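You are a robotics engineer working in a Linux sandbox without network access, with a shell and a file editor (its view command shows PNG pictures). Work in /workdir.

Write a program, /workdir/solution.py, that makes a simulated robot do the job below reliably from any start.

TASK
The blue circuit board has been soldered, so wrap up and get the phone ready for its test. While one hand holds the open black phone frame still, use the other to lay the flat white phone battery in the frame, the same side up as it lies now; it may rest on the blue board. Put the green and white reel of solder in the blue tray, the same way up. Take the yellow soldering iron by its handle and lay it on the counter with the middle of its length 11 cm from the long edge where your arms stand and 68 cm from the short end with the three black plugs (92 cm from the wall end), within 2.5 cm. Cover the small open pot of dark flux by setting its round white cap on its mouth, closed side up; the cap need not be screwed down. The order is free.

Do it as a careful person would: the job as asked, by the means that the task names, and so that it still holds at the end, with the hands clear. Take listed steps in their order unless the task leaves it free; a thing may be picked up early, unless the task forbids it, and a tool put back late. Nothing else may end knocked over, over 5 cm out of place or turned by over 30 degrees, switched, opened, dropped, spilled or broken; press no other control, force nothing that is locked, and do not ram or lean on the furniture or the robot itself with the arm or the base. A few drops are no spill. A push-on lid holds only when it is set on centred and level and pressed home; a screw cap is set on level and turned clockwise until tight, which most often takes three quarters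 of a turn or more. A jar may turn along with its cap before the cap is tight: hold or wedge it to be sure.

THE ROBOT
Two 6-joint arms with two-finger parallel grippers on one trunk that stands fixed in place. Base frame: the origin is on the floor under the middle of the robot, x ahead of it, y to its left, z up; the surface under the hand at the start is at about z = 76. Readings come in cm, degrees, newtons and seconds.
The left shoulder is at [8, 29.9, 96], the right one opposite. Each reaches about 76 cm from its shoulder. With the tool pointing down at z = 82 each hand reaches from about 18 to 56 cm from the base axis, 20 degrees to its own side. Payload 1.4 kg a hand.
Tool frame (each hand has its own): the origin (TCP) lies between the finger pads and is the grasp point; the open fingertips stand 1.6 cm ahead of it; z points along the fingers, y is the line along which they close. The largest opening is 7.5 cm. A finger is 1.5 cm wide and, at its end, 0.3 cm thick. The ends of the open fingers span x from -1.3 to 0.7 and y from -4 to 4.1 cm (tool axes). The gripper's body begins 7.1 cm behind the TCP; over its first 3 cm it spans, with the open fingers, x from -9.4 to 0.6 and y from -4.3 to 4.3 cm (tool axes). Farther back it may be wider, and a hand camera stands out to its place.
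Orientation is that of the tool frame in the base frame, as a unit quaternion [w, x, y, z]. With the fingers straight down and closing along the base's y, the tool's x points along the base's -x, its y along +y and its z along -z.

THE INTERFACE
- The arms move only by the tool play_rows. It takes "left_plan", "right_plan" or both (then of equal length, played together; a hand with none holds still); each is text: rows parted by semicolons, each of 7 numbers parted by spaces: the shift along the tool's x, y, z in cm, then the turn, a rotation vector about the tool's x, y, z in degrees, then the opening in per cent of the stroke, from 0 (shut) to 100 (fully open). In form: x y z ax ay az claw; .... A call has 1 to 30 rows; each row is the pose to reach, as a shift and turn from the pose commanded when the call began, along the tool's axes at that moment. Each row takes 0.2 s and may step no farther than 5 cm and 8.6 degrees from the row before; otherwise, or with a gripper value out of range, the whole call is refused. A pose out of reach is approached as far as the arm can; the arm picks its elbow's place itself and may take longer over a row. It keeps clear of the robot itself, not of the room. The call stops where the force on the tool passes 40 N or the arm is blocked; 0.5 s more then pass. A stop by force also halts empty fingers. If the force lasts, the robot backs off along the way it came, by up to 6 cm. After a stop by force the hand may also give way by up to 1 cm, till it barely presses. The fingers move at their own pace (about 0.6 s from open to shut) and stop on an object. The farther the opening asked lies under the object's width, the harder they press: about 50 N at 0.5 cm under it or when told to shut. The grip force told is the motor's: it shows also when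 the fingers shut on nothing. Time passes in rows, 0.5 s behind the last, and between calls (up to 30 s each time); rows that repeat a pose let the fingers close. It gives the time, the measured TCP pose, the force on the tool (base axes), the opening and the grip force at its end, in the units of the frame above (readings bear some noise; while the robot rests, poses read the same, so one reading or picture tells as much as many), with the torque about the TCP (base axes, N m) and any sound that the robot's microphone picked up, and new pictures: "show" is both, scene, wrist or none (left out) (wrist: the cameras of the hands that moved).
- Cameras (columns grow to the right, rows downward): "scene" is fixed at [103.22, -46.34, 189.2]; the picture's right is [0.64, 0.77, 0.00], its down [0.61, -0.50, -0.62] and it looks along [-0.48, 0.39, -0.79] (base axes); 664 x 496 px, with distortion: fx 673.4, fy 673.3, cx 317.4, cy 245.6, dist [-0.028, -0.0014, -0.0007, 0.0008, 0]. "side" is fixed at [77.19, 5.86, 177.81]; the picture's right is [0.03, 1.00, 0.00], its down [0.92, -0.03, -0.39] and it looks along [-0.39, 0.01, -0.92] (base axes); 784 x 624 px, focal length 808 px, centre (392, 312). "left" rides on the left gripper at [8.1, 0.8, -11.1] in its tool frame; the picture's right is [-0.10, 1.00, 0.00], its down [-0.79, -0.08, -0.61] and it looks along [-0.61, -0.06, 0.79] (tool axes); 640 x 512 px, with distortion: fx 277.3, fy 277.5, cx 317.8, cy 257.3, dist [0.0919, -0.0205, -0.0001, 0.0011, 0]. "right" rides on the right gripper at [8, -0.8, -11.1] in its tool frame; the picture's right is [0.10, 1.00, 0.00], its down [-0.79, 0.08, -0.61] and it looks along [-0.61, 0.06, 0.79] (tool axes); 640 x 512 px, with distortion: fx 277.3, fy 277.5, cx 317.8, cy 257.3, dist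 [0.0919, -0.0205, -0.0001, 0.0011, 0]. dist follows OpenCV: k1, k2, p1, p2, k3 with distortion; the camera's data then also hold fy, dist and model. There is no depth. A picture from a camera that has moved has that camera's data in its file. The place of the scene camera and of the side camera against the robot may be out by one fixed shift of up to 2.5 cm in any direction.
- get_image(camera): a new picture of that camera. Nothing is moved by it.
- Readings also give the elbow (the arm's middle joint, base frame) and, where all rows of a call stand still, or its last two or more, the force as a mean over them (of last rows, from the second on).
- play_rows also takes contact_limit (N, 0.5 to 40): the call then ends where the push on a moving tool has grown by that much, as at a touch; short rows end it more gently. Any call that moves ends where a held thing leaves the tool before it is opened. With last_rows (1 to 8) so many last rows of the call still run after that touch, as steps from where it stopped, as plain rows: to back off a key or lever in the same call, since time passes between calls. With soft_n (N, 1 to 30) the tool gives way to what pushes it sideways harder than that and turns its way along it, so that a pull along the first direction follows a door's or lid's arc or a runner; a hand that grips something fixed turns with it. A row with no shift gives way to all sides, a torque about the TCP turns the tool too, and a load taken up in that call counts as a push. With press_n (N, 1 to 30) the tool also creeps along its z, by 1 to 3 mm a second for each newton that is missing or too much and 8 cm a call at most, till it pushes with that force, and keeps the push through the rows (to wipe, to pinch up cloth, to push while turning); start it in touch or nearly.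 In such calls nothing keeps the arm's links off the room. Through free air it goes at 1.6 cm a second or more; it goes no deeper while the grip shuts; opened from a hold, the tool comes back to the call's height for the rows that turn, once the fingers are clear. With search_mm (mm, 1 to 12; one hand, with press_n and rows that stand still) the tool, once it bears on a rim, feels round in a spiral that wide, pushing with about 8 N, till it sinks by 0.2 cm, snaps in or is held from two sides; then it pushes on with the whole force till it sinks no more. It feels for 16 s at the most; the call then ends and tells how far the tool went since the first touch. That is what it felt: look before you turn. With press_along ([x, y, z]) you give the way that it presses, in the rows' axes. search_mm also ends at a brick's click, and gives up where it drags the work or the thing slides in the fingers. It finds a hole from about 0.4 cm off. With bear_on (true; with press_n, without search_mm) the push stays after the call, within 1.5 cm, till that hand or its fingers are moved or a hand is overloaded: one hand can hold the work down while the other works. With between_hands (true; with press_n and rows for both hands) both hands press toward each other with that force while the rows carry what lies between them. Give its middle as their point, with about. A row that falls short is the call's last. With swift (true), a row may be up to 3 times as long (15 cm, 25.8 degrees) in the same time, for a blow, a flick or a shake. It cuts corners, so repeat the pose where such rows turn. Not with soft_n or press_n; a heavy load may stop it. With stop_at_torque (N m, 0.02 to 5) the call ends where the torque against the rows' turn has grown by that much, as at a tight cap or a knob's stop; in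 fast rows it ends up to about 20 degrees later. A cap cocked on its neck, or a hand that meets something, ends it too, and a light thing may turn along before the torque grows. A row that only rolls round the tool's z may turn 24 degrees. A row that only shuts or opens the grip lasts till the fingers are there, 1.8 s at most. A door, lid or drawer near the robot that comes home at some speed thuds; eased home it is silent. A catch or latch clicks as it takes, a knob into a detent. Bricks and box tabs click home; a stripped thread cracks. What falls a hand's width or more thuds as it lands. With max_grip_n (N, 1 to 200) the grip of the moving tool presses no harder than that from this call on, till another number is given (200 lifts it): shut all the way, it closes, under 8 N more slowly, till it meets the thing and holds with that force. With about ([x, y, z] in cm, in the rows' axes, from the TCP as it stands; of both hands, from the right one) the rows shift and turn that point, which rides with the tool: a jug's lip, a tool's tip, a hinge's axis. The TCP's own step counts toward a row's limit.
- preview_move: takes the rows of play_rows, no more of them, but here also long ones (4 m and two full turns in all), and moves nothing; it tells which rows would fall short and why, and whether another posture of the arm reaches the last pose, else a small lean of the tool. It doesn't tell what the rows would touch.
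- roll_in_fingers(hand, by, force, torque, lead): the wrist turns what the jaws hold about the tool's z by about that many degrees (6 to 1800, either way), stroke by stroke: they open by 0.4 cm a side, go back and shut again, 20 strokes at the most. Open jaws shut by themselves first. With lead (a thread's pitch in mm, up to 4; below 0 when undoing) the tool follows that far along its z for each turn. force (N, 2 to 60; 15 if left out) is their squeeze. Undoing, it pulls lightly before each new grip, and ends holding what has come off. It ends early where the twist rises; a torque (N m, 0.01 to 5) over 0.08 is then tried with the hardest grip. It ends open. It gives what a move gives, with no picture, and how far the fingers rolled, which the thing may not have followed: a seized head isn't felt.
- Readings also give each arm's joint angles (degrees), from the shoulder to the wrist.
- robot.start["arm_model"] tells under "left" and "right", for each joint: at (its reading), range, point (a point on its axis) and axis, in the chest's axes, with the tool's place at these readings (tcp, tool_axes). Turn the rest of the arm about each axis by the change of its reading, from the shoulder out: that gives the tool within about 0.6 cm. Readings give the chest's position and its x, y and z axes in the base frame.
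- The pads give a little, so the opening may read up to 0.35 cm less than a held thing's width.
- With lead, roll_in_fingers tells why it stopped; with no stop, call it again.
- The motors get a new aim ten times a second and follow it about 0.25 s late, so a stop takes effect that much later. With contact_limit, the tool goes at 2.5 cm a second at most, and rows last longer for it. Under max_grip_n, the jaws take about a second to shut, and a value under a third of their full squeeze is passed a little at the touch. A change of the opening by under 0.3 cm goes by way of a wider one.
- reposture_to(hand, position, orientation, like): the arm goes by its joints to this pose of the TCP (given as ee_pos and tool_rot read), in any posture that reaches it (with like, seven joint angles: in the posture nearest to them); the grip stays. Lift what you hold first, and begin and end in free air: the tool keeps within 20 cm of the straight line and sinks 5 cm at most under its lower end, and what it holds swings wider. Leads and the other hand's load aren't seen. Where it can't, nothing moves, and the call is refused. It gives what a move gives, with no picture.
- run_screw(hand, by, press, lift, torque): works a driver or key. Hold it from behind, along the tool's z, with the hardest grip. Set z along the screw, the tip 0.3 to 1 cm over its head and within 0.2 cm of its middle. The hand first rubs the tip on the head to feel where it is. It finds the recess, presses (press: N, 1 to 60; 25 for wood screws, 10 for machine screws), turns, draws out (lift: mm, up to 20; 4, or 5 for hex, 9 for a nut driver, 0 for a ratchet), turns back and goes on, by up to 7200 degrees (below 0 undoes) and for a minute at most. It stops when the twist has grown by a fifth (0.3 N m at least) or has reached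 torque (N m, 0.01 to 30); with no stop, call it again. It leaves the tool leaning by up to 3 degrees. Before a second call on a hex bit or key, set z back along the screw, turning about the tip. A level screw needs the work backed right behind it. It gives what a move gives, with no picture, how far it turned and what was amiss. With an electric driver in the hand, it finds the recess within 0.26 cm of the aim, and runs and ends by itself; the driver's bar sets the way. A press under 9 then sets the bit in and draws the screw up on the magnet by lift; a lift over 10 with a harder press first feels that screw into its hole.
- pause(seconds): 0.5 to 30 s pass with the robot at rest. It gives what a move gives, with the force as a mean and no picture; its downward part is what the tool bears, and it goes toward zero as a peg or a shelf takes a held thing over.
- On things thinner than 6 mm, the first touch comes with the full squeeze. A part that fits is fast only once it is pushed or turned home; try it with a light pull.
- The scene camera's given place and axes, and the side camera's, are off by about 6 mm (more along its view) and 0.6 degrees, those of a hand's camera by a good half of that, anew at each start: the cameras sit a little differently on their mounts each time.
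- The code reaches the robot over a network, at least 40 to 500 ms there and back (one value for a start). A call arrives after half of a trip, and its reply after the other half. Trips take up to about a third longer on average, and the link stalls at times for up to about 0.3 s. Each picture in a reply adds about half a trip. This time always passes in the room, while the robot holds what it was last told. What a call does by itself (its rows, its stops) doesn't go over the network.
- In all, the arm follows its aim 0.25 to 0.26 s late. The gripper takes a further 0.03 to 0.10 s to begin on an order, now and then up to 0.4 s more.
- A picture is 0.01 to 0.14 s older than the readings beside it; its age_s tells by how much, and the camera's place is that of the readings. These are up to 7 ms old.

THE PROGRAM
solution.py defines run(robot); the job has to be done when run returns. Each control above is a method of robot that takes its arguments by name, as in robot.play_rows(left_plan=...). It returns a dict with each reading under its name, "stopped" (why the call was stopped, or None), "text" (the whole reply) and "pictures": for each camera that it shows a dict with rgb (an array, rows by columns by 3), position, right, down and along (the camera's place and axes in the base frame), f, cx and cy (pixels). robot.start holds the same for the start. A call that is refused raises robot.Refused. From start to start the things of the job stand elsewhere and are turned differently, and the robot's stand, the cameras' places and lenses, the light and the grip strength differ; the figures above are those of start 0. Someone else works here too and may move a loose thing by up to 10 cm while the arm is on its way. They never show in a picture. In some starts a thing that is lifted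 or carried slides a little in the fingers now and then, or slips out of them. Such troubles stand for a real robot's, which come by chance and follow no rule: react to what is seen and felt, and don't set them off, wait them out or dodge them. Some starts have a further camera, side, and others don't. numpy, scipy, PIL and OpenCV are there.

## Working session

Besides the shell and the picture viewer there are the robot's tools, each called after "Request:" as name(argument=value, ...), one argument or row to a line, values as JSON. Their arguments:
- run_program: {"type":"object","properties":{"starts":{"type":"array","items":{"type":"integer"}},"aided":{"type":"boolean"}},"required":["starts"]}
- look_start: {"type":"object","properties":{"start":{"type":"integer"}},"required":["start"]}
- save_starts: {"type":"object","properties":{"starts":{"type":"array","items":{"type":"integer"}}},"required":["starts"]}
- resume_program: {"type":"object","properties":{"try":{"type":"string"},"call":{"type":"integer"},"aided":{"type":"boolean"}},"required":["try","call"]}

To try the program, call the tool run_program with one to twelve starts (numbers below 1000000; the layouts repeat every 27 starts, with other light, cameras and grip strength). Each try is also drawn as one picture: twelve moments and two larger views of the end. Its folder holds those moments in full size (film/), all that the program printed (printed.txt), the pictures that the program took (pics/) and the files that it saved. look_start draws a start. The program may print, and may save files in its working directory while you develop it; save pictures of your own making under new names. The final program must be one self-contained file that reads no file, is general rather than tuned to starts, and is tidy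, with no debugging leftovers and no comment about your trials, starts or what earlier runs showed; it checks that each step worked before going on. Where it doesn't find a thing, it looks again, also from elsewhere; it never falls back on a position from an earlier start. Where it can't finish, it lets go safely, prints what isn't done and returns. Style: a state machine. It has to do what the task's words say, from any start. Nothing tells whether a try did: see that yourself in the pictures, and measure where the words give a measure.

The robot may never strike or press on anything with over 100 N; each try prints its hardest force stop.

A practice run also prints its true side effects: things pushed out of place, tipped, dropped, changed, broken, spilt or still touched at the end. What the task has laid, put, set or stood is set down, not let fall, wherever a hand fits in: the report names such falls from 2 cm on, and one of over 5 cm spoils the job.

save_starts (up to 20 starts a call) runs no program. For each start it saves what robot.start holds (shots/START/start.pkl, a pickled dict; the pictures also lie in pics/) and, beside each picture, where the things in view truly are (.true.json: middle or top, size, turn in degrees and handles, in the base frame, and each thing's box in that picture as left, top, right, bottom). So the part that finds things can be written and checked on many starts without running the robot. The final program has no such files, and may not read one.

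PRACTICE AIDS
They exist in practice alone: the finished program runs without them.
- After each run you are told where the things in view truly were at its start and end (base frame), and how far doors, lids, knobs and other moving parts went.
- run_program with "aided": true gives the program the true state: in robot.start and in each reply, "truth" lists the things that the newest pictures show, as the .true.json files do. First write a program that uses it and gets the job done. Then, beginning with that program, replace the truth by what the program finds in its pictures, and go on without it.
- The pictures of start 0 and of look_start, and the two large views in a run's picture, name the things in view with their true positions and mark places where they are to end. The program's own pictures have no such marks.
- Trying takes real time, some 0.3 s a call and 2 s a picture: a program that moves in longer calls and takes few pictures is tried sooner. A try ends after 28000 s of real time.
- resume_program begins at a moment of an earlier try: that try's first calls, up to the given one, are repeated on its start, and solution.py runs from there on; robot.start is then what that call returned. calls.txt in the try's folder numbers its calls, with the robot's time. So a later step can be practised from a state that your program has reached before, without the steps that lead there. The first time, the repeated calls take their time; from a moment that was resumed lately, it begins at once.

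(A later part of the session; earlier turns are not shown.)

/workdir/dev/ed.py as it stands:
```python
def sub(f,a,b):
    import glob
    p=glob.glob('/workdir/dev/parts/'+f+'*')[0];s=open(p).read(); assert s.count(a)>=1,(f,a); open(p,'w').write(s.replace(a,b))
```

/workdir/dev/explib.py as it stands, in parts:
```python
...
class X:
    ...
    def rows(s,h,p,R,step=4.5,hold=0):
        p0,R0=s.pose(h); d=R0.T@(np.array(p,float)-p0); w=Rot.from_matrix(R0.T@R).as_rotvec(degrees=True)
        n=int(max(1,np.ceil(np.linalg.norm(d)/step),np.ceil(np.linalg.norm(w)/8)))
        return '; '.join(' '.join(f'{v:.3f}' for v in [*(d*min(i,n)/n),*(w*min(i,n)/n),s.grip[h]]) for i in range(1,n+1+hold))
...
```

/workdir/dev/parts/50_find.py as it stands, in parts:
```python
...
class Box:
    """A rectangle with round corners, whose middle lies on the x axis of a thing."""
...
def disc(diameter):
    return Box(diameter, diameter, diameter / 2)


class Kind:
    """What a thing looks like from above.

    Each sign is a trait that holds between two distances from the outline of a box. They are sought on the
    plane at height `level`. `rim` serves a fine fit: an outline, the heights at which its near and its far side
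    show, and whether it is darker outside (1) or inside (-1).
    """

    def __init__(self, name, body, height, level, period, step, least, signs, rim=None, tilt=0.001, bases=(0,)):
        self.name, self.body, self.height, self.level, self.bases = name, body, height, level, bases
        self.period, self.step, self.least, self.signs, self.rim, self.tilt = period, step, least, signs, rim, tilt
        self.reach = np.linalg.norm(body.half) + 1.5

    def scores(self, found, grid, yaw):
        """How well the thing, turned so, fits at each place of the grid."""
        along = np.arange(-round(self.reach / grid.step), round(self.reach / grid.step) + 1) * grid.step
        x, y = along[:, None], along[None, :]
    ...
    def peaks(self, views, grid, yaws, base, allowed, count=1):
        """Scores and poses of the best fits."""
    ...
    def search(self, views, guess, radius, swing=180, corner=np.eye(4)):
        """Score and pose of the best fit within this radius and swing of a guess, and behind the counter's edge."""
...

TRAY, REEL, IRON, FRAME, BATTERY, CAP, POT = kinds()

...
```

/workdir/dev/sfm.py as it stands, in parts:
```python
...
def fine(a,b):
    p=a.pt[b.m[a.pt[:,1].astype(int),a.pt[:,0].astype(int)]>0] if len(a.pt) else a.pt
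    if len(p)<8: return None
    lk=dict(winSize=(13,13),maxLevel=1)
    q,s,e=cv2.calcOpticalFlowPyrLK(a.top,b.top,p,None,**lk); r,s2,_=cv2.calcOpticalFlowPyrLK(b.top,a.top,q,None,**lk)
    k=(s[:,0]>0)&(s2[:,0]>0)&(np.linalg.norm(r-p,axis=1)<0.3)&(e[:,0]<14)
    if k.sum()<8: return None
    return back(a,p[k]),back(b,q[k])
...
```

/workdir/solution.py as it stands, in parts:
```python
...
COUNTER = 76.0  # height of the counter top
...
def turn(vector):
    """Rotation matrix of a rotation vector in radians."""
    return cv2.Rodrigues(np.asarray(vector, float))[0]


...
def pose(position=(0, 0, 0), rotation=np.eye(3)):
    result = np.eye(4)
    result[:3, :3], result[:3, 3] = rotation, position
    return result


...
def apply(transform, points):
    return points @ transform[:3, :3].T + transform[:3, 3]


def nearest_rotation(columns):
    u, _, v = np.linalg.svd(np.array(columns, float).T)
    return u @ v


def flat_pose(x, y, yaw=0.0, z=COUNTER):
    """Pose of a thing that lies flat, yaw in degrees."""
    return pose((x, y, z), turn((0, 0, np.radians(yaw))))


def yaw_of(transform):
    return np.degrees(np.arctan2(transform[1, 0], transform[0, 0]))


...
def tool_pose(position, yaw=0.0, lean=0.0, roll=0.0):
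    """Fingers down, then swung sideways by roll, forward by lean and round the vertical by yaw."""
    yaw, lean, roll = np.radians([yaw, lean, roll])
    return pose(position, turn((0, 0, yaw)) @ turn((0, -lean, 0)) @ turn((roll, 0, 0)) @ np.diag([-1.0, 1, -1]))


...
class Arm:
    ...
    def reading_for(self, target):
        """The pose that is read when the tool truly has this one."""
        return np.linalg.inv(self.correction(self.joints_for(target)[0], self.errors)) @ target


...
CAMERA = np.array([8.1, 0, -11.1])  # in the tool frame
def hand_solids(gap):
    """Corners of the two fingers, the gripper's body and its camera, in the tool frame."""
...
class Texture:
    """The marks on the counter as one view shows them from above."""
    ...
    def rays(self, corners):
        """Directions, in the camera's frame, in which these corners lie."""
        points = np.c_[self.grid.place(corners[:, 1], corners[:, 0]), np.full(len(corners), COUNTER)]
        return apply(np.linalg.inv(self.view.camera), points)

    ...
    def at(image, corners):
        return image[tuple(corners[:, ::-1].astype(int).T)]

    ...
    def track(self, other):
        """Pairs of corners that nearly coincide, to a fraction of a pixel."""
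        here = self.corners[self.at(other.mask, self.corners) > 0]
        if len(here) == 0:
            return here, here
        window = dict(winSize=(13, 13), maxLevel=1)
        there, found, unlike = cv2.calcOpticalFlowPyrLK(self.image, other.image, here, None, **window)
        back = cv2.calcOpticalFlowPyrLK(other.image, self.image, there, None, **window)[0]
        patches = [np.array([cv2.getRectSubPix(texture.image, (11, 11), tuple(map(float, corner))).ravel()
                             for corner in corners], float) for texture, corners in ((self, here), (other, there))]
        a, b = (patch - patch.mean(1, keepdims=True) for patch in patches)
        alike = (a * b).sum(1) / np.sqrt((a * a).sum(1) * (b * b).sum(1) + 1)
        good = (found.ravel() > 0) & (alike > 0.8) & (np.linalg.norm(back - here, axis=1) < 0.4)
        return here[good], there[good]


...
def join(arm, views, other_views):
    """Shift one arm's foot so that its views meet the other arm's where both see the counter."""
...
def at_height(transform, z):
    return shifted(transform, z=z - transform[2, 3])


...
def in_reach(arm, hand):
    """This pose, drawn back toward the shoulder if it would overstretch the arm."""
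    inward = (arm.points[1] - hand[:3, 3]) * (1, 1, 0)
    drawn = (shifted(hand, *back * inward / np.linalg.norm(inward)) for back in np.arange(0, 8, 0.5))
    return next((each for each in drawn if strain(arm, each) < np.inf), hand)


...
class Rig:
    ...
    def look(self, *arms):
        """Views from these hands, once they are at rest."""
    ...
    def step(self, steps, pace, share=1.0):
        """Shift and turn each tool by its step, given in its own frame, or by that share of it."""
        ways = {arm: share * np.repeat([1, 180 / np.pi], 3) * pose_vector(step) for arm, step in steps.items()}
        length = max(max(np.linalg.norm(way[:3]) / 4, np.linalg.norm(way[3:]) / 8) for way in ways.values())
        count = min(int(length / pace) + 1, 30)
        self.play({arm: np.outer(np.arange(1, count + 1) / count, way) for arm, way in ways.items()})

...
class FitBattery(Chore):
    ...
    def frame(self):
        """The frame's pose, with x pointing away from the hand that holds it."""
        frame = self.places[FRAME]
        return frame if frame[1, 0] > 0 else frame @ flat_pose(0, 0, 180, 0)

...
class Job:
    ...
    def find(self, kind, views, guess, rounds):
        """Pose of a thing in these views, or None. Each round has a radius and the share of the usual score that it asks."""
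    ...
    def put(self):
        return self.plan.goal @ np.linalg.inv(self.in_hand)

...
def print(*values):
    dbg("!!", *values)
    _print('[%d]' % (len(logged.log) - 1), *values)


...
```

```bash
cd /workdir && sed -n 1,290p dev/parts/70_job.py
```

```text
# ---------------------------------------------------------------- the four chores

def confirm(kind, place, view, slack):
    """Make sure from close by that a thing still lies where it was seen. Gives its pose in this view."""
    here, around = (kind.search([view], place, radius, 20) for radius in (0.4 * slack, slack + 1.5))
    dbg("   here", here[0], around[0])  # DBG
    score, seen = here if here[0] > 0.6 * around[0] else around
    turned = abs(wrap(yaw_of(seen) - yaw_of(place), kind.period)) if kind.period else 0
    dbg("   confirm", kind.name, score, (seen - place)[:2, 3], turned)  # DBG
    if score < 0.25 * kind.least or apart(seen, place) > slack or turned > 12:
        raise Trouble(f"the {kind.name} is no longer where it was")
    return seen


class Ground:
    """What lies on the counter around a point."""

    def __init__(self, views, point, radius):
        self.grid = Grid.around(point, radius, 0.15)
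        self.found = traits(*mosaic(views, self.grid, 0.3), self.grid)

    def share(self, trait, points):
        """How much of this trait there is at those of the points that were seen."""
        cells = self.grid.cell(points)
        return self.found[trait][cells].sum() / (self.found["seen"][cells].sum() + 1)


def patch(xs, ys):
    return np.array([(x, y, 0) for x in xs for y in ys])


class Chore:
    """One thing to be carried to its goal by one hand."""

    kind = target = None  # the thing, and what it is to end in or on
    side, force, lean, rolls = "left", 15, 28, (0,)
    litter = "no white"  # the trait of what the fingertips should not come down on
    hover = 0.0  # of the fingertips over the thing's base; at 0 they feel for it
    lift, slack = 3.0, 0.8  # how high it is carried, and how far a close look may place it from a look from above

    def __init__(self, job):
        self.places, self.job = job.places, job
        self.arm = getattr(job.rig, self.side)
        self.kinds = [kind for kind in (self.target, self.kind) if kind]
        self.tries, self.done = 0, False

    @property
    def known(self):
        return all(kind in self.places for kind in self.kinds)

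    def grips(self):
        """Ways to take the thing: offset along it, turn of the hand against it, its width there, and a cost."""
        yaw = yaw_of(self.places[self.kind])
        return [(0, turned - yaw, 2 * self.kind.body.half[0], (turned / 90) ** 2) for turned in range(-60, 61, 15)]

    def goals(self):
        """Poses in which the thing may end, each with a cost."""
        raise NotImplementedError

    def fulfilled(self):
        raise NotImplementedError

    def crowding(self, hand, gap):
        """The cost of coming near other things with the hand in this pose."""
        if POT not in self.places or self.target is POT:
            return 0
        pot = np.array([(*xy, z) for xy in POT.body.outline(1.0)[0] for z in (2, 3.5, POT.height)])
        return 30 * ramp(clearance(hand, gap, apply(self.places[POT], pot)), 1.2, 0) ** 2

    def check_target(self, view):
        """Make sure, with the thing held over its target, that the target is still there."""

    def see(self, views, kind):
        """Pose of the thing or its target in these views, or None. Where it is expected, a faint trace will do."""
        return self.job.find(kind, views, self.places[kind], ((13, 1), (1, 0.45)))

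    def round_goals(self, base):
        place, target = self.places[self.kind], self.places[self.target]
        return [(flat_pose(*target[:2, 3], yaw_of(place) + turned, target[2, 3] + base), 0) for turned in range(-60, 61, 20)]


class LayIron(Chore):
    kind, force, lean, rolls, litter, hover, slack = IRON, 35, 30, (0, 8, 16), "dark", 0.4, 3.5
    wish = "lay the soldering iron at its place on the counter"

    @property
    def spot(self):
        return self.job.corner @ pose((11, 68, 0))

    def grips(self):
        return [(offset, turned, 2.0, abs(offset + 1) / 3) for offset in (0, -1, -2.5, -4) for turned in (0, 180)]

    def goals(self):
        """Across the counter, tip to the front, the iron has most room and its cord hardly moves."""
        ground = Ground(sum(self.job.overview.values(), []), self.spot[:2, 3], 16)
        outline = patch(np.linspace(-13.5, 13.5, 40), (-1.5, 0, 1.5))
        goals = []
        for yaw in range(130, 250, 10):
            for aside in (-1, 0, 1):
                goal = self.spot @ flat_pose(0, 0, yaw, 0) @ pose((0, aside, 0))
                points = apply(goal, outline)
                points = points[apply(np.linalg.inv(self.job.corner), points)[:, 0] > 1]
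                taken = ground.share("dark", points) + ground.share("blue", points)
                cost = 25 * taken + ((yaw - 190) / 25) ** 2 + 0.6 * abs(aside)
                goals += [(goal @ pose_about(np.array([0, 0, 1.1]), (np.radians(spin), 0, 0)), cost + abs(spin) / 40)
                          for spin in range(-24, 25, 8)]
        return goals

    def fulfilled(self):
        return apart(self.places[IRON], self.spot) < 1.8


class StowReel(Chore):
    kind, target, side, force, litter, hover, lift, slack = REEL, TRAY, "right", 20, "blue", 1.2, 3.6, 1.0
    wish = "put the reel of solder in the tray"

    def see(self, views, kind):
        """The reel's y is laid through the print on its label."""
        place = super().see(views, kind)
        if place is None or kind is TRAY:
            return place
        ring = np.outer(np.arange(0.9, 1.95, 0.1), np.exp(1j * np.radians(np.arange(0, 360, 4)))).ravel()
        points = apply(place, np.c_[ring.real, ring.imag, np.full(len(ring), REEL.height)])
        shade = sum(view.sample(view.rgb, view.project(points)).mean((1, 2)) for view in views)
        return place @ flat_pose(0, 0, np.degrees(np.angle(shade @ ring ** 2)) / 2, 0)

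    def grips(self):
        """The stiff end of the wire sticks out at a fixed angle to the print; a finger on it would tip the reel."""
        return [(offset, turned, width, cost + 4 * ramp(abs(wrap(turned - 33, 180)), 45, 25))
                for offset, turned, width, cost in super().grips()]

    def goals(self):
        return self.round_goals(0.4)

    def check_target(self, view):
        floor = apply(self.places[TRAY], patch(np.linspace(-4, 4, 17), np.linspace(-5, 5, 21)))
        dbg("   tray", Ground([view], floor.mean(0), 8).share("blue", floor))  # DBG
        if Ground([view], floor.mean(0), 8).share("blue", floor) < 0.8:
            raise Trouble("the tray is no longer where it was")

    def fulfilled(self):
        reel = np.linalg.inv(self.places[TRAY]) @ self.places[REEL]
        return (np.abs(reel[:3, 3]) < (2.0, 5.0, 1.0)).all() and tilt_of(reel) < 8


class FitBattery(Chore):
    kind, target, force, lean = BATTERY, FRAME, 20, 26
    wish = "lay the battery in the phone frame while the other hand holds it"
    press, frame_was_held = None, False

    @property
    def frame(self):
        """The frame's pose, with x pointing away from the hand that holds it."""
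        frame = self.places[FRAME]
        return frame if frame[1, 0] > 0 else frame @ flat_pose(0, 0, 180, 0)

    def grips(self):
        across = [(offset, turned, 4.5, offset ** 2 / 2) for offset in (0, -0.7, 0.7, -1.4, 1.4) for turned in (0, 180)]
        return across + [(0, turned, 6.3, 1.5) for turned in (90, 270)]

    def goals(self):
        if IRON in self.places:
            iron = apply(np.linalg.inv(self.frame) @ self.places[IRON], patch(np.linspace(-13, 13, 27), [0]))
            if FRAME.body.distance(iron[:, 0], iron[:, 1]).min() < 0:
                raise Trouble("the iron lies over the frame")
        # The other hand presses on the frame's end, swung outward to leave room.
        spot = apply(self.frame, np.array([-7.1, 1.0, FRAME.height]))
        self.press = hand_pose(spot, np.clip(yaw_of(self.frame) - 90, -20, 10), 28, 33)
        return [(self.frame @ flat_pose(along, 0, yaw, 0.5), along - 1.6) for yaw in (0, 180) for along in (1.6, 2.3)]

    def crowding(self, hand, gap):
        near = apart(hand, self.frame) < 4
        other_hand = 20 * ramp(clearance(hand, gap, hand_points(self.press, 0)), 2.5, 0) ** 2 if near else 0
        return super().crowding(hand, gap) + other_hand

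    def fulfilled(self):
        battery = np.linalg.inv(self.frame) @ self.places[BATTERY]
        corners = apply(battery, patch(*np.outer(BATTERY.body.half, (-1, 1))))
        return self.frame_was_held and (np.abs(corners[:, :2]) < (7.2, 3.7)).all() and battery[2, 3] < 1.0


class CoverPot(Chore):
    kind, target, lift, slack = CAP, POT, 7.5, 0.6
    wish = "cover the flux pot with its cap"
    SEAT = 4.2  # height of the cap's lower edge when it sits on the pot

    @property
    def on_pot(self):
        return self.places[CAP][2, 3] > COUNTER + 3

    def see(self, views, kind):
        if self.on_pot and self.job.find(POT, views, self.places[POT], ((2, 1),)) is None:
            seat = shifted(self.places[POT], z=self.SEAT)
            guesses = [shifted(seat, *0.25 * way[:2], tilt) @ pose(rotation=turn(tilt * np.cross((0, 0, 1), way)))
                       for way in (flat_pose(0, 0, yaw)[:3, 0] for yaw in range(0, 360, 45)) for tilt in (0, 0.23)]
            cap = max((fit_rim(CAP, guess, views) for guess in guesses), key=lambda fit: rim_support(CAP, fit, views))
            dbg("   find lid", rim_support(CAP, cap, views), cap[:3, 3], tilt_of(cap), cap[:2, 2])  # DBG
            if rim_support(CAP, cap, views) > 0.55:
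                return cap if kind is CAP else flat_pose(*(cap[:2, 3] - 0.75 * cap[:2, 2]), 0, self.places[POT][2, 3])
        return super().see(views, kind)

    def goals(self):
        return self.round_goals(self.SEAT)

    def check_target(self, view):
        confirm(POT, self.places[POT], view, 0.8)

    def fulfilled(self):
        return self.on_pot and tilt_of(self.places[CAP]) < 6


class Plan:
    """How a chore's thing is taken and where it is put: the easiest way that keeps clear of other things."""

    def __init__(self, chore, views):
        place = chore.places[chore.kind]
        self.chore, self.cost, self.place = chore, np.inf, place if tilt_of(place) > 5 else levelled(place)
        goals = sorted(chore.goals(), key=lambda goal: goal[1])
        for cost, pick, width, gap in sorted(self.picks(views), key=lambda option: option[0]):
            cost += self.effort(pick, gap) if cost < self.cost else 0
            for goal, extra in goals:
                put = goal @ np.linalg.inv(self.place) @ pick
                total = cost + extra + ((heading(put) - heading(pick)) / 200) ** 2 + (4 * put[2, 1]) ** 2
                if total < self.cost and (total := total + self.effort(put, min(width + 1.2, STROKE))) < self.cost:
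                    self.cost, self.pick, self.goal, self.width, self.gap = total, pick, goal, width, gap
        if self.cost == np.inf:
            raise Trouble(f"no grip on the {chore.kind.name} is in reach")
        put = self.goal @ np.linalg.inv(self.place) @ self.pick  # DBG
        dbg("   plan", self.cost, "heading", heading(self.pick), heading(put), "lean", np.degrees(np.arcsin(-self.pick[2, 0])), "roll", np.degrees(np.arcsin([self.pick[2, 1], put[2, 1]])), "width", self.width, "offset", (np.linalg.inv(self.place) @ self.pick @ np.r_[GRIP_POINT, 1])[0], "goal", self.goal[:3, 3], yaw_of(self.goal))  # DBG

    def picks(self, views):
        """Cost, pose of the hand, width of the thing and opening of the fingers for each way to take it."""
        chore, ground = self.chore, Ground(views, self.place[:2, 3], 10)
        slant = self.place @ np.linalg.inv(levelled(self.place))
        for offset, turned, width, cost in chore.grips():
            gap, seat = min(width + 1.8, STROKE), levelled(self.place) @ flat_pose(offset, 0, turned, 0)
            for side in (-1, 1):
                swept = patch(np.linspace(-1.0, 0.8, 10), side * np.linspace(width / 2 + 0.3, gap / 2 + 0.6, 7))
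                cost += 12 * ground.share(chore.litter, apply(seat, swept))
            for lean in (20, 24, 28, 32, 35, 38):
                for roll in chore.rolls:
                    pick = slant @ hand_pose(seat[:3, 3] + (0, 0, chore.hover), yaw_of(seat), lean, roll, gap)
                    yield cost + ((lean - chore.lean) / 10) ** 2 + (roll / 10) ** 2, pick, width, gap

    def effort(self, hand, gap):
        if abs(heading(hand)) > 118:
            return np.inf
        return strain(self.chore.arm, shifted(hand, z=4)) + self.chore.crowding(hand, gap)


# ---------------------------------------------------------------- the state machine

# Tool position, yaw and lean of the left and of the right hand for the pictures that take in the whole counter.
SURVEY = (
    (((40, 32, 97), 0, 0), ((39, -16, 96), 0, 0)),
    (((49, 36, 95), 0, 7), ((49, -16, 94), 20, 10)),
    (((54, 36, 91), 10, 20), ((47, -6, 91), 65, 20)),
    (((49, 22, 92), 55, 10), ((50, -24, 91), 0, 15)),
    (((47, 32, 91), -65, 15), ((55, -34, 93), 0, 20)),
    (((48, 14, 94), -20, 9), ((47, -30, 94), -45, 5)),
    (((55, 10, 91), -25, 25), ((45, -55, 93), -25, 12)),
    (((41, 13, 96), 0, 1), ((38, -48, 96), -15, 0)),
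)
SURVEY_SHIFTS = ((0, 0, 0), (-3, 2, 1), (0, -2, -1))
ASIDES = ((3, -9), (6, -6), (9, -3))  # of the camera for two pictures from above; each survey brings another pair
MOST_TRIES = 6
MOST_TRIES = 3  # DBG


class Job:
    """Each state is a method that returns the next state."""

    def __init__(self, robot):
        self.rig = Rig(robot)
        self.places, self.overview, self.corner = {}, {}, None
        self.chores = [chore(self) for chore in (LayIron, StowReel, FitBattery, CoverPot)]
        self.chore = self.plan = self.views = self.in_hand = self.seat = self.low_side = None
        self.surveys, self.reviews, self.calibrated, self.pressing = 0, 0, False, False
        self.troubles = self.setbacks = 0  # in all, and in a row

    def run(self):
        state = self.survey
        while state and self.setbacks < 8:
            dbg(state.__name__, self.chore.kind.name if self.chore else "")  # DBG
            try:
                state, self.setbacks = state(), 0
            except Trouble as trouble:
                print(f"{state.__name__}: {trouble}")
```

```bash
cd /workdir && sed -n 291,560p dev/parts/70_job.py; cat dev/logwrap.py
```

```text
                self.troubles, self.setbacks = self.troubles + 1, self.setbacks + 1
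                state = self.recover if self.setbacks < 5 and state != self.finish else self.finish
        for chore in self.chores:
            if not chore.done:
                print("Not done:", chore.wish)

    def find(self, kind, views, guess, rounds):
        """Pose of a thing in these views, or None. Each round has a radius and the share of the usual score that it asks."""
        for radius, share in rounds:
            fits = [kind.search(views, at_height(guess, COUNTER + base), radius, corner=self.corner) for base in kind.bases]
            score, place = max(fits, key=lambda fit: fit[0])
            dbg("   find", kind.name, score, place[:3, 3], yaw_of(place))  # DBG
            if score >= share * kind.least:
                return place
        return None

    def survey(self):
        """Look over the whole counter: calibrate the arms on it, then find its corner and the things."""
        rig, shift = self.rig, SURVEY_SHIFTS[self.surveys % len(SURVEY_SHIFTS)]
        self.surveys += 1
        if self.surveys > 8:
            return self.finish
        views = []
        for arm in rig.arms:
            rig.park(arm)
        for spots in SURVEY:
            rig.move({arm: shifted(tool_pose(*spot), *shift) for arm, spot in zip(rig.arms, spots)}, 0.8)
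            views.append(rig.look(*rig.arms))
        self.overview = {arm: list(own) for arm, own in zip(rig.arms, zip(*views))}
        if not self.calibrated:
            if not all(calibrate(arm, own) for arm, own in self.overview.items()):
                return self.survey
            join(rig.right, self.overview[rig.right], self.overview[rig.left])
            self.calibrated = True
            dbg("   errors", *[repr(arm.errors.tolist()) for arm in rig.arms])  # DBG
        if self.corner is None:
            self.corner = counter_corner(self.overview[rig.left], self.overview[rig.right])
            if self.corner is None:
                return self.survey
            dbg("   corner", apply(self.corner, np.array([11, 68, 0])))  # DBG
        for chore in self.chores:
            for kind in () if chore.done else chore.kinds:
                rounds = [(28, 1), (42, 1)] + [(28, 0.6)] * (self.surveys > 1 and kind not in self.places)
                place = self.find(kind, self.overview[chore.arm], flat_pose(53, 25 if chore.side == "left" else -26), rounds)
                if place is not None:
                    self.places[kind] = place
        if not all(chore.known for chore in self.chores) and self.surveys < len(SURVEY_SHIFTS):
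            return self.survey
        return self.choose

    def choose(self):
        for self.chore in self.chores:
            if self.chore.known and not self.chore.done and self.chore.tries <= MOST_TRIES:
                for arm in self.rig.arms:
                    if arm is not self.chore.arm:
                        self.rig.park(arm)
                return self.locate
        return self.review

    def look_down(self, arm, place):
        self.rig.rise(arm, TRAVEL)
        arm.opening = 100.0
        views = []
        for aside in ASIDES[self.surveys % len(ASIDES)]:
            self.rig.go(arm, viewpoint(arm, place[:3, 3], aside), 0.8)
            views += self.rig.look(arm)
        return views

    def locate(self):
        """Look at the thing and its target from above. This also tells whether the chore is done."""
        chore, seen_from = self.chore, None
        for kind in chore.kinds:
            for _ in range(2):
                if seen_from is None or apart(seen_from, self.places[kind]) > 4:
                    seen_from = self.places[kind]
                    self.views = self.look_down(chore.arm, seen_from)
                place = chore.see(self.views, kind)
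                if place is None:
                    chore.tries += 1
                    return self.survey
                self.places[kind] = place
                if apart(seen_from, place) <= 4:
                    break
        chore.done = chore.fulfilled()
        chore.tries += not chore.done
        if chore.done or chore.tries > MOST_TRIES:
            return self.choose
        return self.face_cap if chore.kind is CAP and chore.on_pot else self.approach

    def approach(self):
        rig, chore, arm = self.rig, self.chore, self.chore.arm
        self.plan = plan = Plan(chore, self.views)
        arm.opening = 100 * plan.gap / STROKE
        rig.go(arm, at_height(plan.pick, max(TRAVEL, plan.pick[2, 3] + 6)))
        rig.go(arm, shifted(plan.pick, z=3.8), 0.5)
        confirm(chore.kind, plan.place, *rig.look(arm), chore.slack * (3 + chore.tries) / 4)
        return self.grasp

    def grasp(self):
        rig, chore, arm, plan = self.rig, self.chore, self.chore.arm, self.plan
        height = rig.lower(arm, plan.pick, -0.2 if chore.hover else 0.8)
        dbg("   height", height)  # DBG
        if height > 0.7:
            raise Trouble(f"the fingers met something beside the {chore.kind.name}")
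        rig.grip(arm, 0, chore.force)
        self.views = rig.look(arm)
        dbg("   gap", arm.gap)  # DBG
        if not plan.width - 0.55 < arm.gap < plan.width + 0.35:
            raise Trouble(f"the fingers did not close on the {chore.kind.name}")
        self.in_hand = np.linalg.inv(arm.tool) @ plan.place
        self.in_hand[1, 3] -= apply(self.in_hand, np.array([0, 0, chore.kind.height / 2]))[1]  # the fingers centre it
        plan.pick = arm.tool
        return self.lift

    @property
    def put(self):
        return self.plan.goal @ np.linalg.inv(self.in_hand)

    def check_load(self):
        if self.chore.arm.gap < self.plan.width - 0.8:
            raise Trouble(f"the {self.chore.kind.name} slipped out of the fingers")

    def lift(self):
        chore, plan = self.chore, self.plan
        lift = chore.lift
        way = np.linspace(plan.place[:2, 3], plan.goal[:2, 3], 20)
        if POT in self.places and np.linalg.norm(way - self.places[POT][:2, 3], axis=1).min() < 6.5:
            lift = max(lift, POT.height + 1.6)
        self.rig.rise(chore.arm, plan.pick[2, 3] + max(COUNTER + lift - plan.place[2, 3], 2))
        self.check_load()
        return self.hold if chore.target is FRAME else self.carry

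    def hold(self):
        """With the battery waiting beside the frame, the other hand presses the frame's near corner down."""
        rig, frame, press, arm = self.rig, self.chore.frame, self.chore.press, self.rig.right
        rig.go(rig.left, at_height(shifted(self.put, *10 * frame[:3, 0]), rig.left.tool[2, 3]), 0.6)
        self.check_load()
        rig.go(arm, at_height(press, TRAVEL + 2))
        press = shifted(press, *(confirm(FRAME, frame, *rig.look(arm), 2.0) - frame)[:2, 3])
        arm.opening = 0.0
        rig.go(arm, shifted(press, z=3.5), 0.3)
        rig.lower(arm, press, 0.8)
        dbg("   height", arm.tool[2, 3] - press[2, 3], arm.force)  # DBG
        self.pressing = True
        rig.bear(arm, PRESS)
        dbg("   height", arm.tool[2, 3] - press[2, 3], arm.force)  # DBG
        if not -0.45 < arm.tool[2, 3] - press[2, 3] < 1.0:
            raise Trouble("the fingers missed the frame")
        self.chore.frame_was_held = True
        return self.carry

    def carry(self):
        rig, chore, arm = self.rig, self.chore, self.chore.arm
        rig.go(arm, at_height(self.put, arm.tool[2, 3]), 0.6)
        view, = rig.look(arm)
        self.check_load()
        body = np.array([(*xy, z) for xy in chore.kind.body.outline(0.5)[0] for z in (0, chore.kind.height)])
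        view.hide(apply(arm.tool @ self.in_hand, body), 3)
        chore.check_target(view)
        return self.cover if chore.target is POT else self.set_down

    def let_go(self, arm):
        self.rig.grip(arm, arm.gap + (0.8 if self.pressing else 1.2))
        self.in_hand = None
        self.rig.rise(arm, max(TRAVEL, arm.tool[2, 3] + 4))

    def release_frame(self):
        if self.pressing:
            self.pressing = False
            self.rig.bear(self.rig.right, -PRESS)
            self.rig.bear(self.rig.right, -2.7, give=(0, 1, 0, 0, 0, 0))  # the shoulder alone lifts the hand off
        if self.chore and self.chore.target is FRAME:
            self.rig.park(self.rig.right)

    def set_down(self):
        rig, chore, arm = self.rig, self.chore, self.chore.arm
        height = rig.lower(arm, self.put, 1.0)
        dbg("   height", height)  # DBG
        self.check_load()
        if not -1.0 < height < 1.5:
            raise Trouble(f"the {chore.kind.name} did not come to rest where it should")
        self.places[chore.kind] = self.plan.goal
        self.let_go(arm)
        self.release_frame()
        return self.locate

    def cover(self):
        """The cap fits closely, so it is laid on the rim a little to one side, from where a finger can slide it home."""
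        rig, arm, self.seat, self.low_side = self.rig, self.chore.arm, self.put, 1
        height = rig.lower(arm, self.seat @ pose((0, 0.18, 0)), -0.6)
        dbg("   height", height, (np.linalg.inv(self.seat) @ arm.tool)[:3, 3])  # DBG
        self.check_load()
        if height > 1.3:
            raise Trouble("the cap did not come down to the pot")
        rig.grip(arm, self.plan.width + 0.5)
        self.places[CAP], self.in_hand = self.plan.goal, None
        return self.nudge

    def face_cap(self):
        """Bring a finger over the low side of a cap that lies askew on the pot."""
        arm, low = self.chore.arm, self.places[CAP][:3, 2] * (1, 1, 0)
        low /= np.linalg.norm(low)
        middle = self.places[POT][:3, 3] + (0, 0, CoverPot.SEAT)
        hands = [hand_pose(middle, yaw, lean) for yaw in range(-80, 81, 10) for lean in (20, 28, 35)]
        self.seat = min(hands, key=lambda hand: strain(arm, hand) - 8 * abs(hand[:3, 1] @ low))
        self.low_side = np.sign(self.seat[:3, 1] @ low)
        dbg("   heading", heading(self.seat), self.seat[:3, 1] @ low)  # DBG
        self.rig.go(arm, shifted(self.seat, z=4), 0.6)
        return self.nudge

    def nudge(self):
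        """With the hand off centre, close the fingers so far that one pushes the cap a little past the pot's middle."""
        rig, arm, width = self.rig, self.chore.arm, 2 * CAP.body.half[0]
        rig.grip(arm, width + 2.4)
        rig.lower(arm, self.seat @ pose((0, -0.5 * self.low_side, 0)), -0.1)
        aside = -self.low_side * (np.linalg.inv(self.seat) @ arm.tool)[1, 3]
        dbg("   nudge", (np.linalg.inv(self.seat) @ arm.tool)[:3, 3])  # DBG
        rig.grip(arm, width + 2 * max(aside - 0.17, 0))
        self.let_go(arm)
        return self.locate

    def recover(self):
        """Put back what is still in the hand, or failing that set it down where it is, and draw both hands back."""
        rig, chore = self.rig, self.chore
        self.release_frame()
        if self.in_hand is not None:
            arm, pick = chore.arm, self.plan.pick
            rig.grip(arm, 0, chore.force)
            if arm.gap > self.plan.width - 0.8:
                if self.setbacks < 3:
                    rig.rise(arm, max(self.put[2, 3], pick[2, 3]) + 2.5)
                    rig.go(arm, at_height(pick, arm.tool[2, 3]), 0.6)
                rig.lower(arm, pick if self.setbacks < 3 else at_height(arm.tool, pick[2, 3]), 1.0)
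            self.places[chore.kind] = at_height(arm.tool @ self.in_hand, COUNTER)
            self.let_go(arm)
        for arm in rig.arms:
            if arm.opening < 100:
                self.let_go(arm)
            rig.rise(arm, TRAVEL)
        if self.troubles > 25:
            return self.finish
        return self.survey if self.corner is None else self.choose

    def review(self):
        """Look at everything once more, as a later chore may have disturbed an earlier one."""
        self.reviews += 1
        if self.reviews > 1:
            return self.finish
        for chore in self.chores[:-1]:
            chore.done = False
        return self.choose

    def finish(self):
        for arm in self.rig.arms:
            self.rig.park(arm)
        return None


def run(robot):
    Job(robot).run()


import pickle as _pickle


class _Logged:
    def __init__(self, robot):
        self._robot, self.start, self.Refused = robot, robot.start, robot.Refused
        self.log = [("start", {}, self._pack(robot.start))]
        self.truth = {}
        self._note(robot.start)

    def _note(self, reply):
        for t in reply.get("truth") or []:
            if "centre" in t:
                self.truth[t["name"]] = t

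    @staticmethod
    def _pack(reply):
        out = dict(reply)
        out["pictures"] = {k: dict(v, rgb=cv2.imencode(".jpg", v["rgb"], [cv2.IMWRITE_JPEG_QUALITY, 98, cv2.IMWRITE_JPEG_SAMPLING_FACTOR, cv2.IMWRITE_JPEG_SAMPLING_FACTOR_444])[1]) for k, v in (reply.get("pictures") or {}).items()}
        return out

    def __getattr__(self, name):
        def call(**k):
            reply = getattr(self._robot, name)(**k)
            self.log.append((name, k, self._pack(reply)))
            self._note(reply)
            return reply
        return call


_run = run


def dbg(*values):
    _print('[%d]' % (len(logged.log) - 1), *[v.round(2) if isinstance(v, np.ndarray) else '%.2f' % v if isinstance(v, (float, np.floating)) else v for v in values], file=_trace, flush=True)


_print = print


def print(*values):
    dbg("!!", *values)
    _print('[%d]' % (len(logged.log) - 1), *values)


def run(robot):
    global logged, _trace
    _trace = open("trace.txt", "w")
    cv2.setNumThreads(1)
    np.set_printoptions(precision=2, suppress=True, linewidth=200)
    logged = _Logged(robot)
    try:
        _run(logged)
    finally:
        _pickle.dump(logged.log, open("log.pkl", "wb"))
```

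```bash
cd /workdir && cat dev/ed.py && python3 - <<'E'
import sys; sys.path.insert(0,'dev')
from ed import sub
sub('10','import cv2\n','''"""Wrap up a phone repair: lay the iron down, stow the solder, fit the battery and cover the flux pot.

The hands' cameras first look over the counter. Those pictures calibrate the arms, whose readings are some degrees
out, and show the counter's corner and the things. Each chore then passes through the states

    locate -> approach -> grasp -> lift -> (hold) -> carry -> set_down, or cover -> nudge -> locate

and counts as done only once `locate` sees it done. A step that goes wrong leads to `recover` and a fresh look.
Lengths are in cm, and poses are 4 x 4 transforms in the base frame.
"""

import cv2
''')
sub('20','''        self.force = np.array(reply[self.side + "_wrist_force"])
''','''        self.force = np.array(reply[self.side + "_wrist_force"])  # DBG
''')
sub('70','''            except Trouble as trouble:
                print(''','''            except (Trouble, ValueError, cv2.error) as trouble:  # the last two come of pictures too poor to work with
                print(''')
E
cat > dev/final.sh <<'E'
#!/bin/bash
# the tidy program: the parts without their debugging lines
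cd /workdir && cat dev/parts/*.py | grep -v '# DBG' > solution.py && python3 -c "import solution" && ! grep -n 'dbg\|DBG' solution.py
E
chmod +x dev/final.sh && dev/final.sh && wc solution.py && python3 -m pyflakes solution.py 2>&1 | head; awk 'length>125' solution.py | wc -l; awk '{print length}' solution.py | sort -n | tail -3; python3 -c "import numpy as np; print(np.__version__, issubclass(np.linalg.LinAlgError, ValueError))"
```

```text
def sub(f,a,b):
    import glob
    p=glob.glob('/workdir/dev/parts/'+f+'*')[0];s=open(p).read(); assert s.count(a)>=1,(f,a); open(p,'w').write(s.replace(a,b))
 1394  8490 69179 solution.py
python3.13: No module named pyflakes
15
144
146
150
2.3.5 True
```

```bash
cd /workdir && python3 - <<'E'
import ast,re,collections
src=open('solution.py').read()
tree=ast.parse(src)
words=collections.Counter(re.findall(r'[A-Za-z_][A-Za-z_0-9]*',src))
names=set()
for n in ast.walk(tree):
    if isinstance(n,(ast.FunctionDef,ast.ClassDef)): names.add(n.name)
    elif isinstance(n,ast.Name) and isinstance(n.ctx,ast.Store): names.add(n.id)
    elif isinstance(n,ast.Attribute) and isinstance(n.ctx,ast.Store): names.add(n.attr)
    elif isinstance(n,ast.arg): names.add(n.arg)
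print([n for n in names if words[n]<2])
# locals stored and never loaded
for f in ast.walk(tree):
    if isinstance(f,ast.FunctionDef):
        st={n.id for n in ast.walk(f) if isinstance(n,ast.Name) and isinstance(n.ctx,ast.Store)}|{a.arg for a in f.args.args}
        ld={n.id for n in ast.walk(f) if isinstance(n,ast.Name) and isinstance(n.ctx,ast.Load)}
        u=st-ld-{'_','self'}
        if u: print(f.name,u)
at_st={n.attr for n in ast.walk(tree) if isinstance(n,ast.Attribute) and isinstance(n.ctx,ast.Store)}
at_ld={n.attr for n in ast.walk(tree) if isinstance(n,ast.Attribute) and isinstance(n.ctx,ast.Load)}
print(at_st-at_ld)
E
nproc; ls runs | tail -5
```

```text
[]
track {'unlike'}
check_target {'view'}
set()
2
025_start207
025_start208
025_start209
025_start210
025_start211
```

```bash
cd /workdir && grep -v '# DBG' -n dev/parts/*.py | awk -F: '{l=$0; sub(/^[^:]*:[^:]*:/,"",l); if (length(l)>120) print $1":"$2": "l}' | sed 's/dev.parts.//'
```

```text
20_arm.py:113:         self.read = self.backlash @ pose(reply[self.side + "_ee_pos"], turn(np.array(vector) * angle / np.linalg.norm(vector)))
30_view.py:38:     finger = np.array([(x, y + gap / 2, z) for z, xs, ys in ((1.6, (-0.6, 0.7), (0, 0.35)), (-7.1, (-9.4, 0.7), (0, 3.0)))
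30_view.py:53:         self.read = arm.backlash @ pose(picture["position"], nearest_rotation([picture[k] for k in ("right", "down", "along")]))
30_view.py:54:         self.lens = np.array([[picture["f"], 0, picture["cx"]], [0, picture.get("fy", picture["f"]), picture["cy"]], [0, 0, 1]])
40_calib.py:81:                 found.append((np.tile((i, j), (len(here), 1)), np.stack([a.rays(here), b.rays(there)], 1), a.at(a.pale, here)))
40_calib.py:137:         errors -= np.linalg.solve(rows.T @ rows, rows.T @ np.r_[(misses * trust).ravel(), errors / spread, tips(arm.errors) / 0.4])
40_calib.py:147:     for match, tolerances in ((Texture.recognise, (4, 1.5, 0.6, 0.3)), (Texture.track, (0.4, 0.2, 0.1)), (Texture.track, (0.1, 0.06))):
50_find.py:27:     slope = np.dstack(np.gradient(np.log(smooth + 0.1), grid.step)) * cv2.erode(found["seen"], np.ones((3, 3)))[..., None]
50_find.py:119:             score, place = next(self.peaks(views, fine, near, base, np.hypot(fine.x - place[0, 3], fine.y - place[1, 3]) <= 0.6))
50_find.py:133:              [("blue", tray, -2, 0), ("no blue", tray, 0, 1.2), ("no blue", Box(1, 14, 0, 5.8), -9, 0), ("no blue", Box(1, 14, 0, -5.8), -9, 0)]),
50_find.py:134:         Kind("reel", reel, 3.0, 3.0, 0, 0.15, 0.2, [("green", reel, -0.45, 0), ("white", reel, -1.9, -0.55), ("dark", reel, -9, -2.3)],
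50_find.py:139:              [("dark", frame, -0.7, 0), ("no dark", frame, 0, 0.8), ("no white", frame, -9, 0), ("no dark", frame, -1.7, -1.0)],
50_find.py:142:              [("darker outside", battery, -0.1, 0.1), ("white", battery, -9, 0), ("print", battery, -9, -0.5)], rim=(battery, 0.5, 0.5, 1), tilt=0.1),
50_find.py:144:              [("darker outside", cap, -0.08, 0.08), ("white", cap, -9, -0.1), ("no print", cap, -9, -0.4)], rim=(cap, 0.87, 0.87, 1), tilt=0.3),
50_find.py:146:              [("lighter outside", mouth, -0.15, 0.15), ("dark", mouth, -9, -0.25), ("no dark", mouth, 0.2, 0.5)], rim=(mouth, 4.8, 4.8, -1)),
60_rig.py:56:     return apply(hand, np.vstack([(solid + shares * (solid[:, None] - solid)).reshape(-1, 3) for solid in hand_solids(gap)]))
60_rig.py:70:         target = tool_pose(apply(flat_pose(*point[:2], yaw), np.array([-back, aside, height])), yaw, lean) @ pose(-CAMERA)
60_rig.py:84:         plans = {arm.side + "_plan": "; ".join(" ".join(f"{value:.3f}" for value in (*row, arm.opening)) for row in rows[arm])
60_rig.py:114:         self.step({arm: np.linalg.inv(arm.read) @ arm.reading_for(in_reach(arm, target)) for arm, target in targets.items()},
60_rig.py:118:         """Press down harder, or ease off. Each joint's aim turns as far as the load bends it, so the fingertips do not slide."""
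60_rig.py:131:         """Go straight up to this height; near the counter in short steps at first, as the joints come free one by one."""
70_job.py:81:         return [(flat_pose(*target[:2, 3], yaw_of(place) + turned, target[2, 3] + base), 0) for turned in range(-60, 61, 20)]
70_job.py:298:         """Pose of a thing in these views, or None. Each round has a radius and the share of the usual score that it asks."""
70_job.py:300:             fits = [kind.search(views, at_height(guess, COUNTER + base), radius, corner=self.corner) for base in kind.bases]
70_job.py:334:                 place = self.find(kind, self.overview[chore.arm], flat_pose(53, 25 if chore.side == "left" else -26), rounds)
70_job.py:478:         """The cap fits closely, so it is laid on the rim a little to one side, from where a finger can slide it home."""
```

```bash
cd /workdir && python3 - <<'E'
import sys; sys.path.insert(0,'dev')
from ed import sub
sub('20','''        self.read = self.backlash @ pose(reply[self.side + "_ee_pos"], turn(np.array(vector) * angle / np.linalg.norm(vector)))
''','''        rotation = turn(np.array(vector) * angle / np.linalg.norm(vector))
        self.read = self.backlash @ pose(reply[self.side + "_ee_pos"], rotation)
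''')
sub('30','''    finger = np.array([(x, y + gap / 2, z) for z, xs, ys in ((1.6, (-0.6, 0.7), (0, 0.35)), (-7.1, (-9.4, 0.7), (0, 3.0)))
                       for x in xs for y in ys])
''','''    sections = ((1.6, (-0.6, 0.7), (0, 0.35)), (-7.1, (-9.4, 0.7), (0, 3.0)))
    finger = np.array([(x, y + gap / 2, z) for z, xs, ys in sections for x in xs for y in ys])
''')
sub('30','''        self.read = arm.backlash @ pose(picture["position"], nearest_rotation([picture[k] for k in ("right", "down", "along")]))
        self.lens = np.array([[picture["f"], 0, picture["cx"]], [0, picture.get("fy", picture["f"]), picture["cy"]], [0, 0, 1]])
''','''        axes = nearest_rotation([picture[name] for name in ("right", "down", "along")])
        self.read = arm.backlash @ pose(picture["position"], axes)
        self.lens = np.array([[picture["f"], 0, picture["cx"]],
                              [0, picture.get("fy", picture["f"]), picture["cy"]],
                              [0, 0, 1]])
''')
sub('40','''there, found, unlike = cv2''','''there, found, _ = cv2''')
sub('40','''                found.append((np.tile((i, j), (len(here), 1)), np.stack([a.rays(here), b.rays(there)], 1), a.at(a.pale, here)))
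''','''                rays = np.stack([a.rays(here), b.rays(there)], 1)
                found.append((np.tile((i, j), (len(here), 1)), rays, a.at(a.pale, here)))
''')
sub('40','''        errors -= np.linalg.solve(rows.T @ rows, rows.T @ np.r_[(misses * trust).ravel(), errors / spread, tips(arm.errors) / 0.4])
''','''        misfit = np.r_[(misses * trust).ravel(), errors / spread, tips(arm.errors) / 0.4]
        errors -= np.linalg.solve(rows.T @ rows, rows.T @ misfit)
''')
sub('40','''    for match, tolerances in ((Texture.recognise, (4, 1.5, 0.6, 0.3)), (Texture.track, (0.4, 0.2, 0.1)), (Texture.track, (0.1, 0.06))):
''','''    stages = ((Texture.recognise, (4, 1.5, 0.6, 0.3)), (Texture.track, (0.4, 0.2, 0.1)), (Texture.track, (0.1, 0.06)))
    for match, tolerances in stages:
''')
sub('50','''    slope = np.dstack(np.gradient(np.log(smooth + 0.1), grid.step)) * cv2.erode(found["seen"], np.ones((3, 3)))[..., None]
''','''    slope = np.dstack(np.gradient(np.log(smooth + 0.1), grid.step))
    slope = slope * cv2.erode(found["seen"], np.ones((3, 3)))[..., None]
''')
sub('50','''            score, place = next(self.peaks(views, fine, near, base, np.hypot(fine.x - place[0, 3], fine.y - place[1, 3]) <= 0.6))
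''','''            close_by = np.hypot(fine.x - place[0, 3], fine.y - place[1, 3]) <= 0.6
            score, place = next(self.peaks(views, fine, near, base, close_by))
''')
s=open('dev/parts/50_find.py').read()
a=s.index('    return (\n        Kind("tray"'); b=s.index('TRAY, REEL, IRON')
s=s[:a]+'''    return (
        Kind("tray", tray, height=1.6, level=0.8, period=180, step=0.3, least=0.45,
             signs=[("blue", tray, -2, 0), ("no blue", tray, 0, 1.2),
                    ("no blue", Box(1, 14, 0, 5.8), -9, 0), ("no blue", Box(1, 14, 0, -5.8), -9, 0)]),
        Kind("reel", reel, height=3.0, level=3.0, period=0, step=0.15, least=0.2,
             signs=[("green", reel, -0.45, 0), ("white", reel, -1.9, -0.55), ("dark", reel, -9, -2.3)],
             rim=(disc(4.5), 3.15, 3.15, 1), tilt=0.3, bases=(0, 0.7, 1.4)),
        Kind("iron", Box(26.9, 2.2, 0.5), height=2.2, level=1.1, period=360, step=0.3, least=0.45,
             signs=[("yellow", handle, -9, 0), ("no yellow", grip, 0, 0.9), ("dark", collar, -9, 0)]),
        Kind("frame", frame, height=0.7, level=0.35, period=180, step=0.25, least=0.14,
             signs=[("dark", frame, -0.7, 0), ("no dark", frame, 0, 0.8), ("no white", frame, -9, 0),
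                    ("no dark", frame, -1.7, -1.0)],
             rim=(frame, 0.1, 0.65, -1)),
        Kind("battery", battery, height=0.55, level=0.55, period=180, step=0.12, least=0.15,
             signs=[("darker outside", battery, -0.1, 0.1), ("white", battery, -9, 0), ("print", battery, -9, -0.5)],
             rim=(battery, 0.5, 0.5, 1), tilt=0.1),
        Kind("cap", cap, height=0.95, level=0.95, period=0, step=0.1, least=0.38,
             signs=[("darker outside", cap, -0.08, 0.08), ("white", cap, -9, -0.1), ("no print", cap, -9, -0.4)],
             rim=(cap, 0.87, 0.87, 1), tilt=0.3),
        Kind("pot", disc(3.1), height=4.7, level=4.7, period=0, step=0.1, least=0.28,
             signs=[("lighter outside", mouth, -0.15, 0.15), ("dark", mouth, -9, -0.25), ("no dark", mouth, 0.2, 0.5)],
             rim=(mouth, 4.8, 4.8, -1)),
    )


'''+s[b:]
open('dev/parts/50_find.py','w').write(s)
sub('50','''    Each sign is a trait that holds between two distances from the outline of a box. They are sought on the
    plane at height `level`. `rim` serves a fine fit: an outline, the heights at which its near and its far side
    show, and whether it is darker outside (1) or inside (-1).
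''','''    Each sign is a trait that holds between two distances from the outline of a box. They are sought on the
    plane at height `level`, in cells of size `step`, and `least` is the score that counts as found. The thing looks
    the same after a turn by `period` (0 if it is round) and may stand at any of the heights in `bases`. `rim` serves
    a fine fit: an outline, the heights at which its near and its far side show, and whether it is darker outside (1)
    or inside (-1). `tilt` is how far that fit may lean, in radians.
''')
sub('60','''    return apply(hand, np.vstack([(solid + shares * (solid[:, None] - solid)).reshape(-1, 3) for solid in hand_solids(gap)]))
''','''    solids = [solid + shares * (solid[:, None] - solid) for solid in hand_solids(gap)]
    return apply(hand, np.vstack([solid.reshape(-1, 3) for solid in solids]))
''')
sub('60','''        target = tool_pose(apply(flat_pose(*point[:2], yaw), np.array([-back, aside, height])), yaw, lean) @ pose(-CAMERA)
''','''        eye = apply(flat_pose(*point[:2], yaw), np.array([-back, aside, height]))
        target = tool_pose(eye, yaw, lean) @ pose(-CAMERA)
''')
sub('60','''        plans = {arm.side + "_plan": "; ".join(" ".join(f"{value:.3f}" for value in (*row, arm.opening)) for row in rows[arm])
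                 for arm in rows}
''','''        plans = {}
        for arm, own in rows.items():
            lines = (" ".join(f"{value:.3f}" for value in (*row, arm.opening)) for row in own)
            plans[arm.side + "_plan"] = "; ".join(lines)
''')
sub('60','''        self.step({arm: np.linalg.inv(arm.read) @ arm.reading_for(in_reach(arm, target)) for arm, target in targets.items()},
                  pace, share)
''','''        readings = {arm: arm.reading_for(in_reach(arm, target)) for arm, target in targets.items()}
        self.step({arm: np.linalg.inv(arm.read) @ reading for arm, reading in readings.items()}, pace, share)
''')
sub('60','''"""Press down harder, or ease off. Each joint's aim turns as far as the load bends it, so the fingertips do not slide."""''',
'''"""Press harder, or ease off. Each joint's aim turns as far as the load bends it, so the fingertips stay put."""''')
sub('60','''"""Go straight up to this height; near the counter in short steps at first, as the joints come free one by one."""''',
'''"""Go straight up to this height; from the counter in short steps, as the joints come free one by one."""''')
sub('70','''        return [(flat_pose(*target[:2, 3], yaw_of(place) + turned, target[2, 3] + base), 0) for turned in range(-60, 61, 20)]
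''','''        return [(flat_pose(*target[:2, 3], yaw_of(place) + turned, target[2, 3] + base), 0)
                for turned in range(-60, 61, 20)]
''')
sub('70','''"""Pose of a thing in these views, or None. Each round has a radius and the share of the usual score that it asks."""''',
'''"""Pose of a thing in these views, or None. Each round has a radius and asks a share of the usual score."""''')
sub('70','''            fits = [kind.search(views, at_height(guess, COUNTER + base), radius, corner=self.corner) for base in kind.bases]
''','''            guesses = [at_height(guess, COUNTER + base) for base in kind.bases]
            fits = [kind.search(views, each, radius, corner=self.corner) for each in guesses]
''')
sub('70','''                place = self.find(kind, self.overview[chore.arm], flat_pose(53, 25 if chore.side == "left" else -26), rounds)
''','''                middle = flat_pose(53, 25 if chore.side == "left" else -26)  # of what that hand has seen
                place = self.find(kind, self.overview[chore.arm], middle, rounds)
''')
sub('70','''"""The cap fits closely, so it is laid on the rim a little to one side, from where a finger can slide it home."""''',
'''"""The cap fits closely, so it is laid on the rim a little to one side, from where a finger slides it home."""''')
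E
dev/final.sh; awk 'length>120' solution.py; mkdir -p dev/bak/b18 && cp dev/parts/* dev/bak/b18/; cp solution.py dev/bak/b18/solution_final.py
```

```text
(no output)
```

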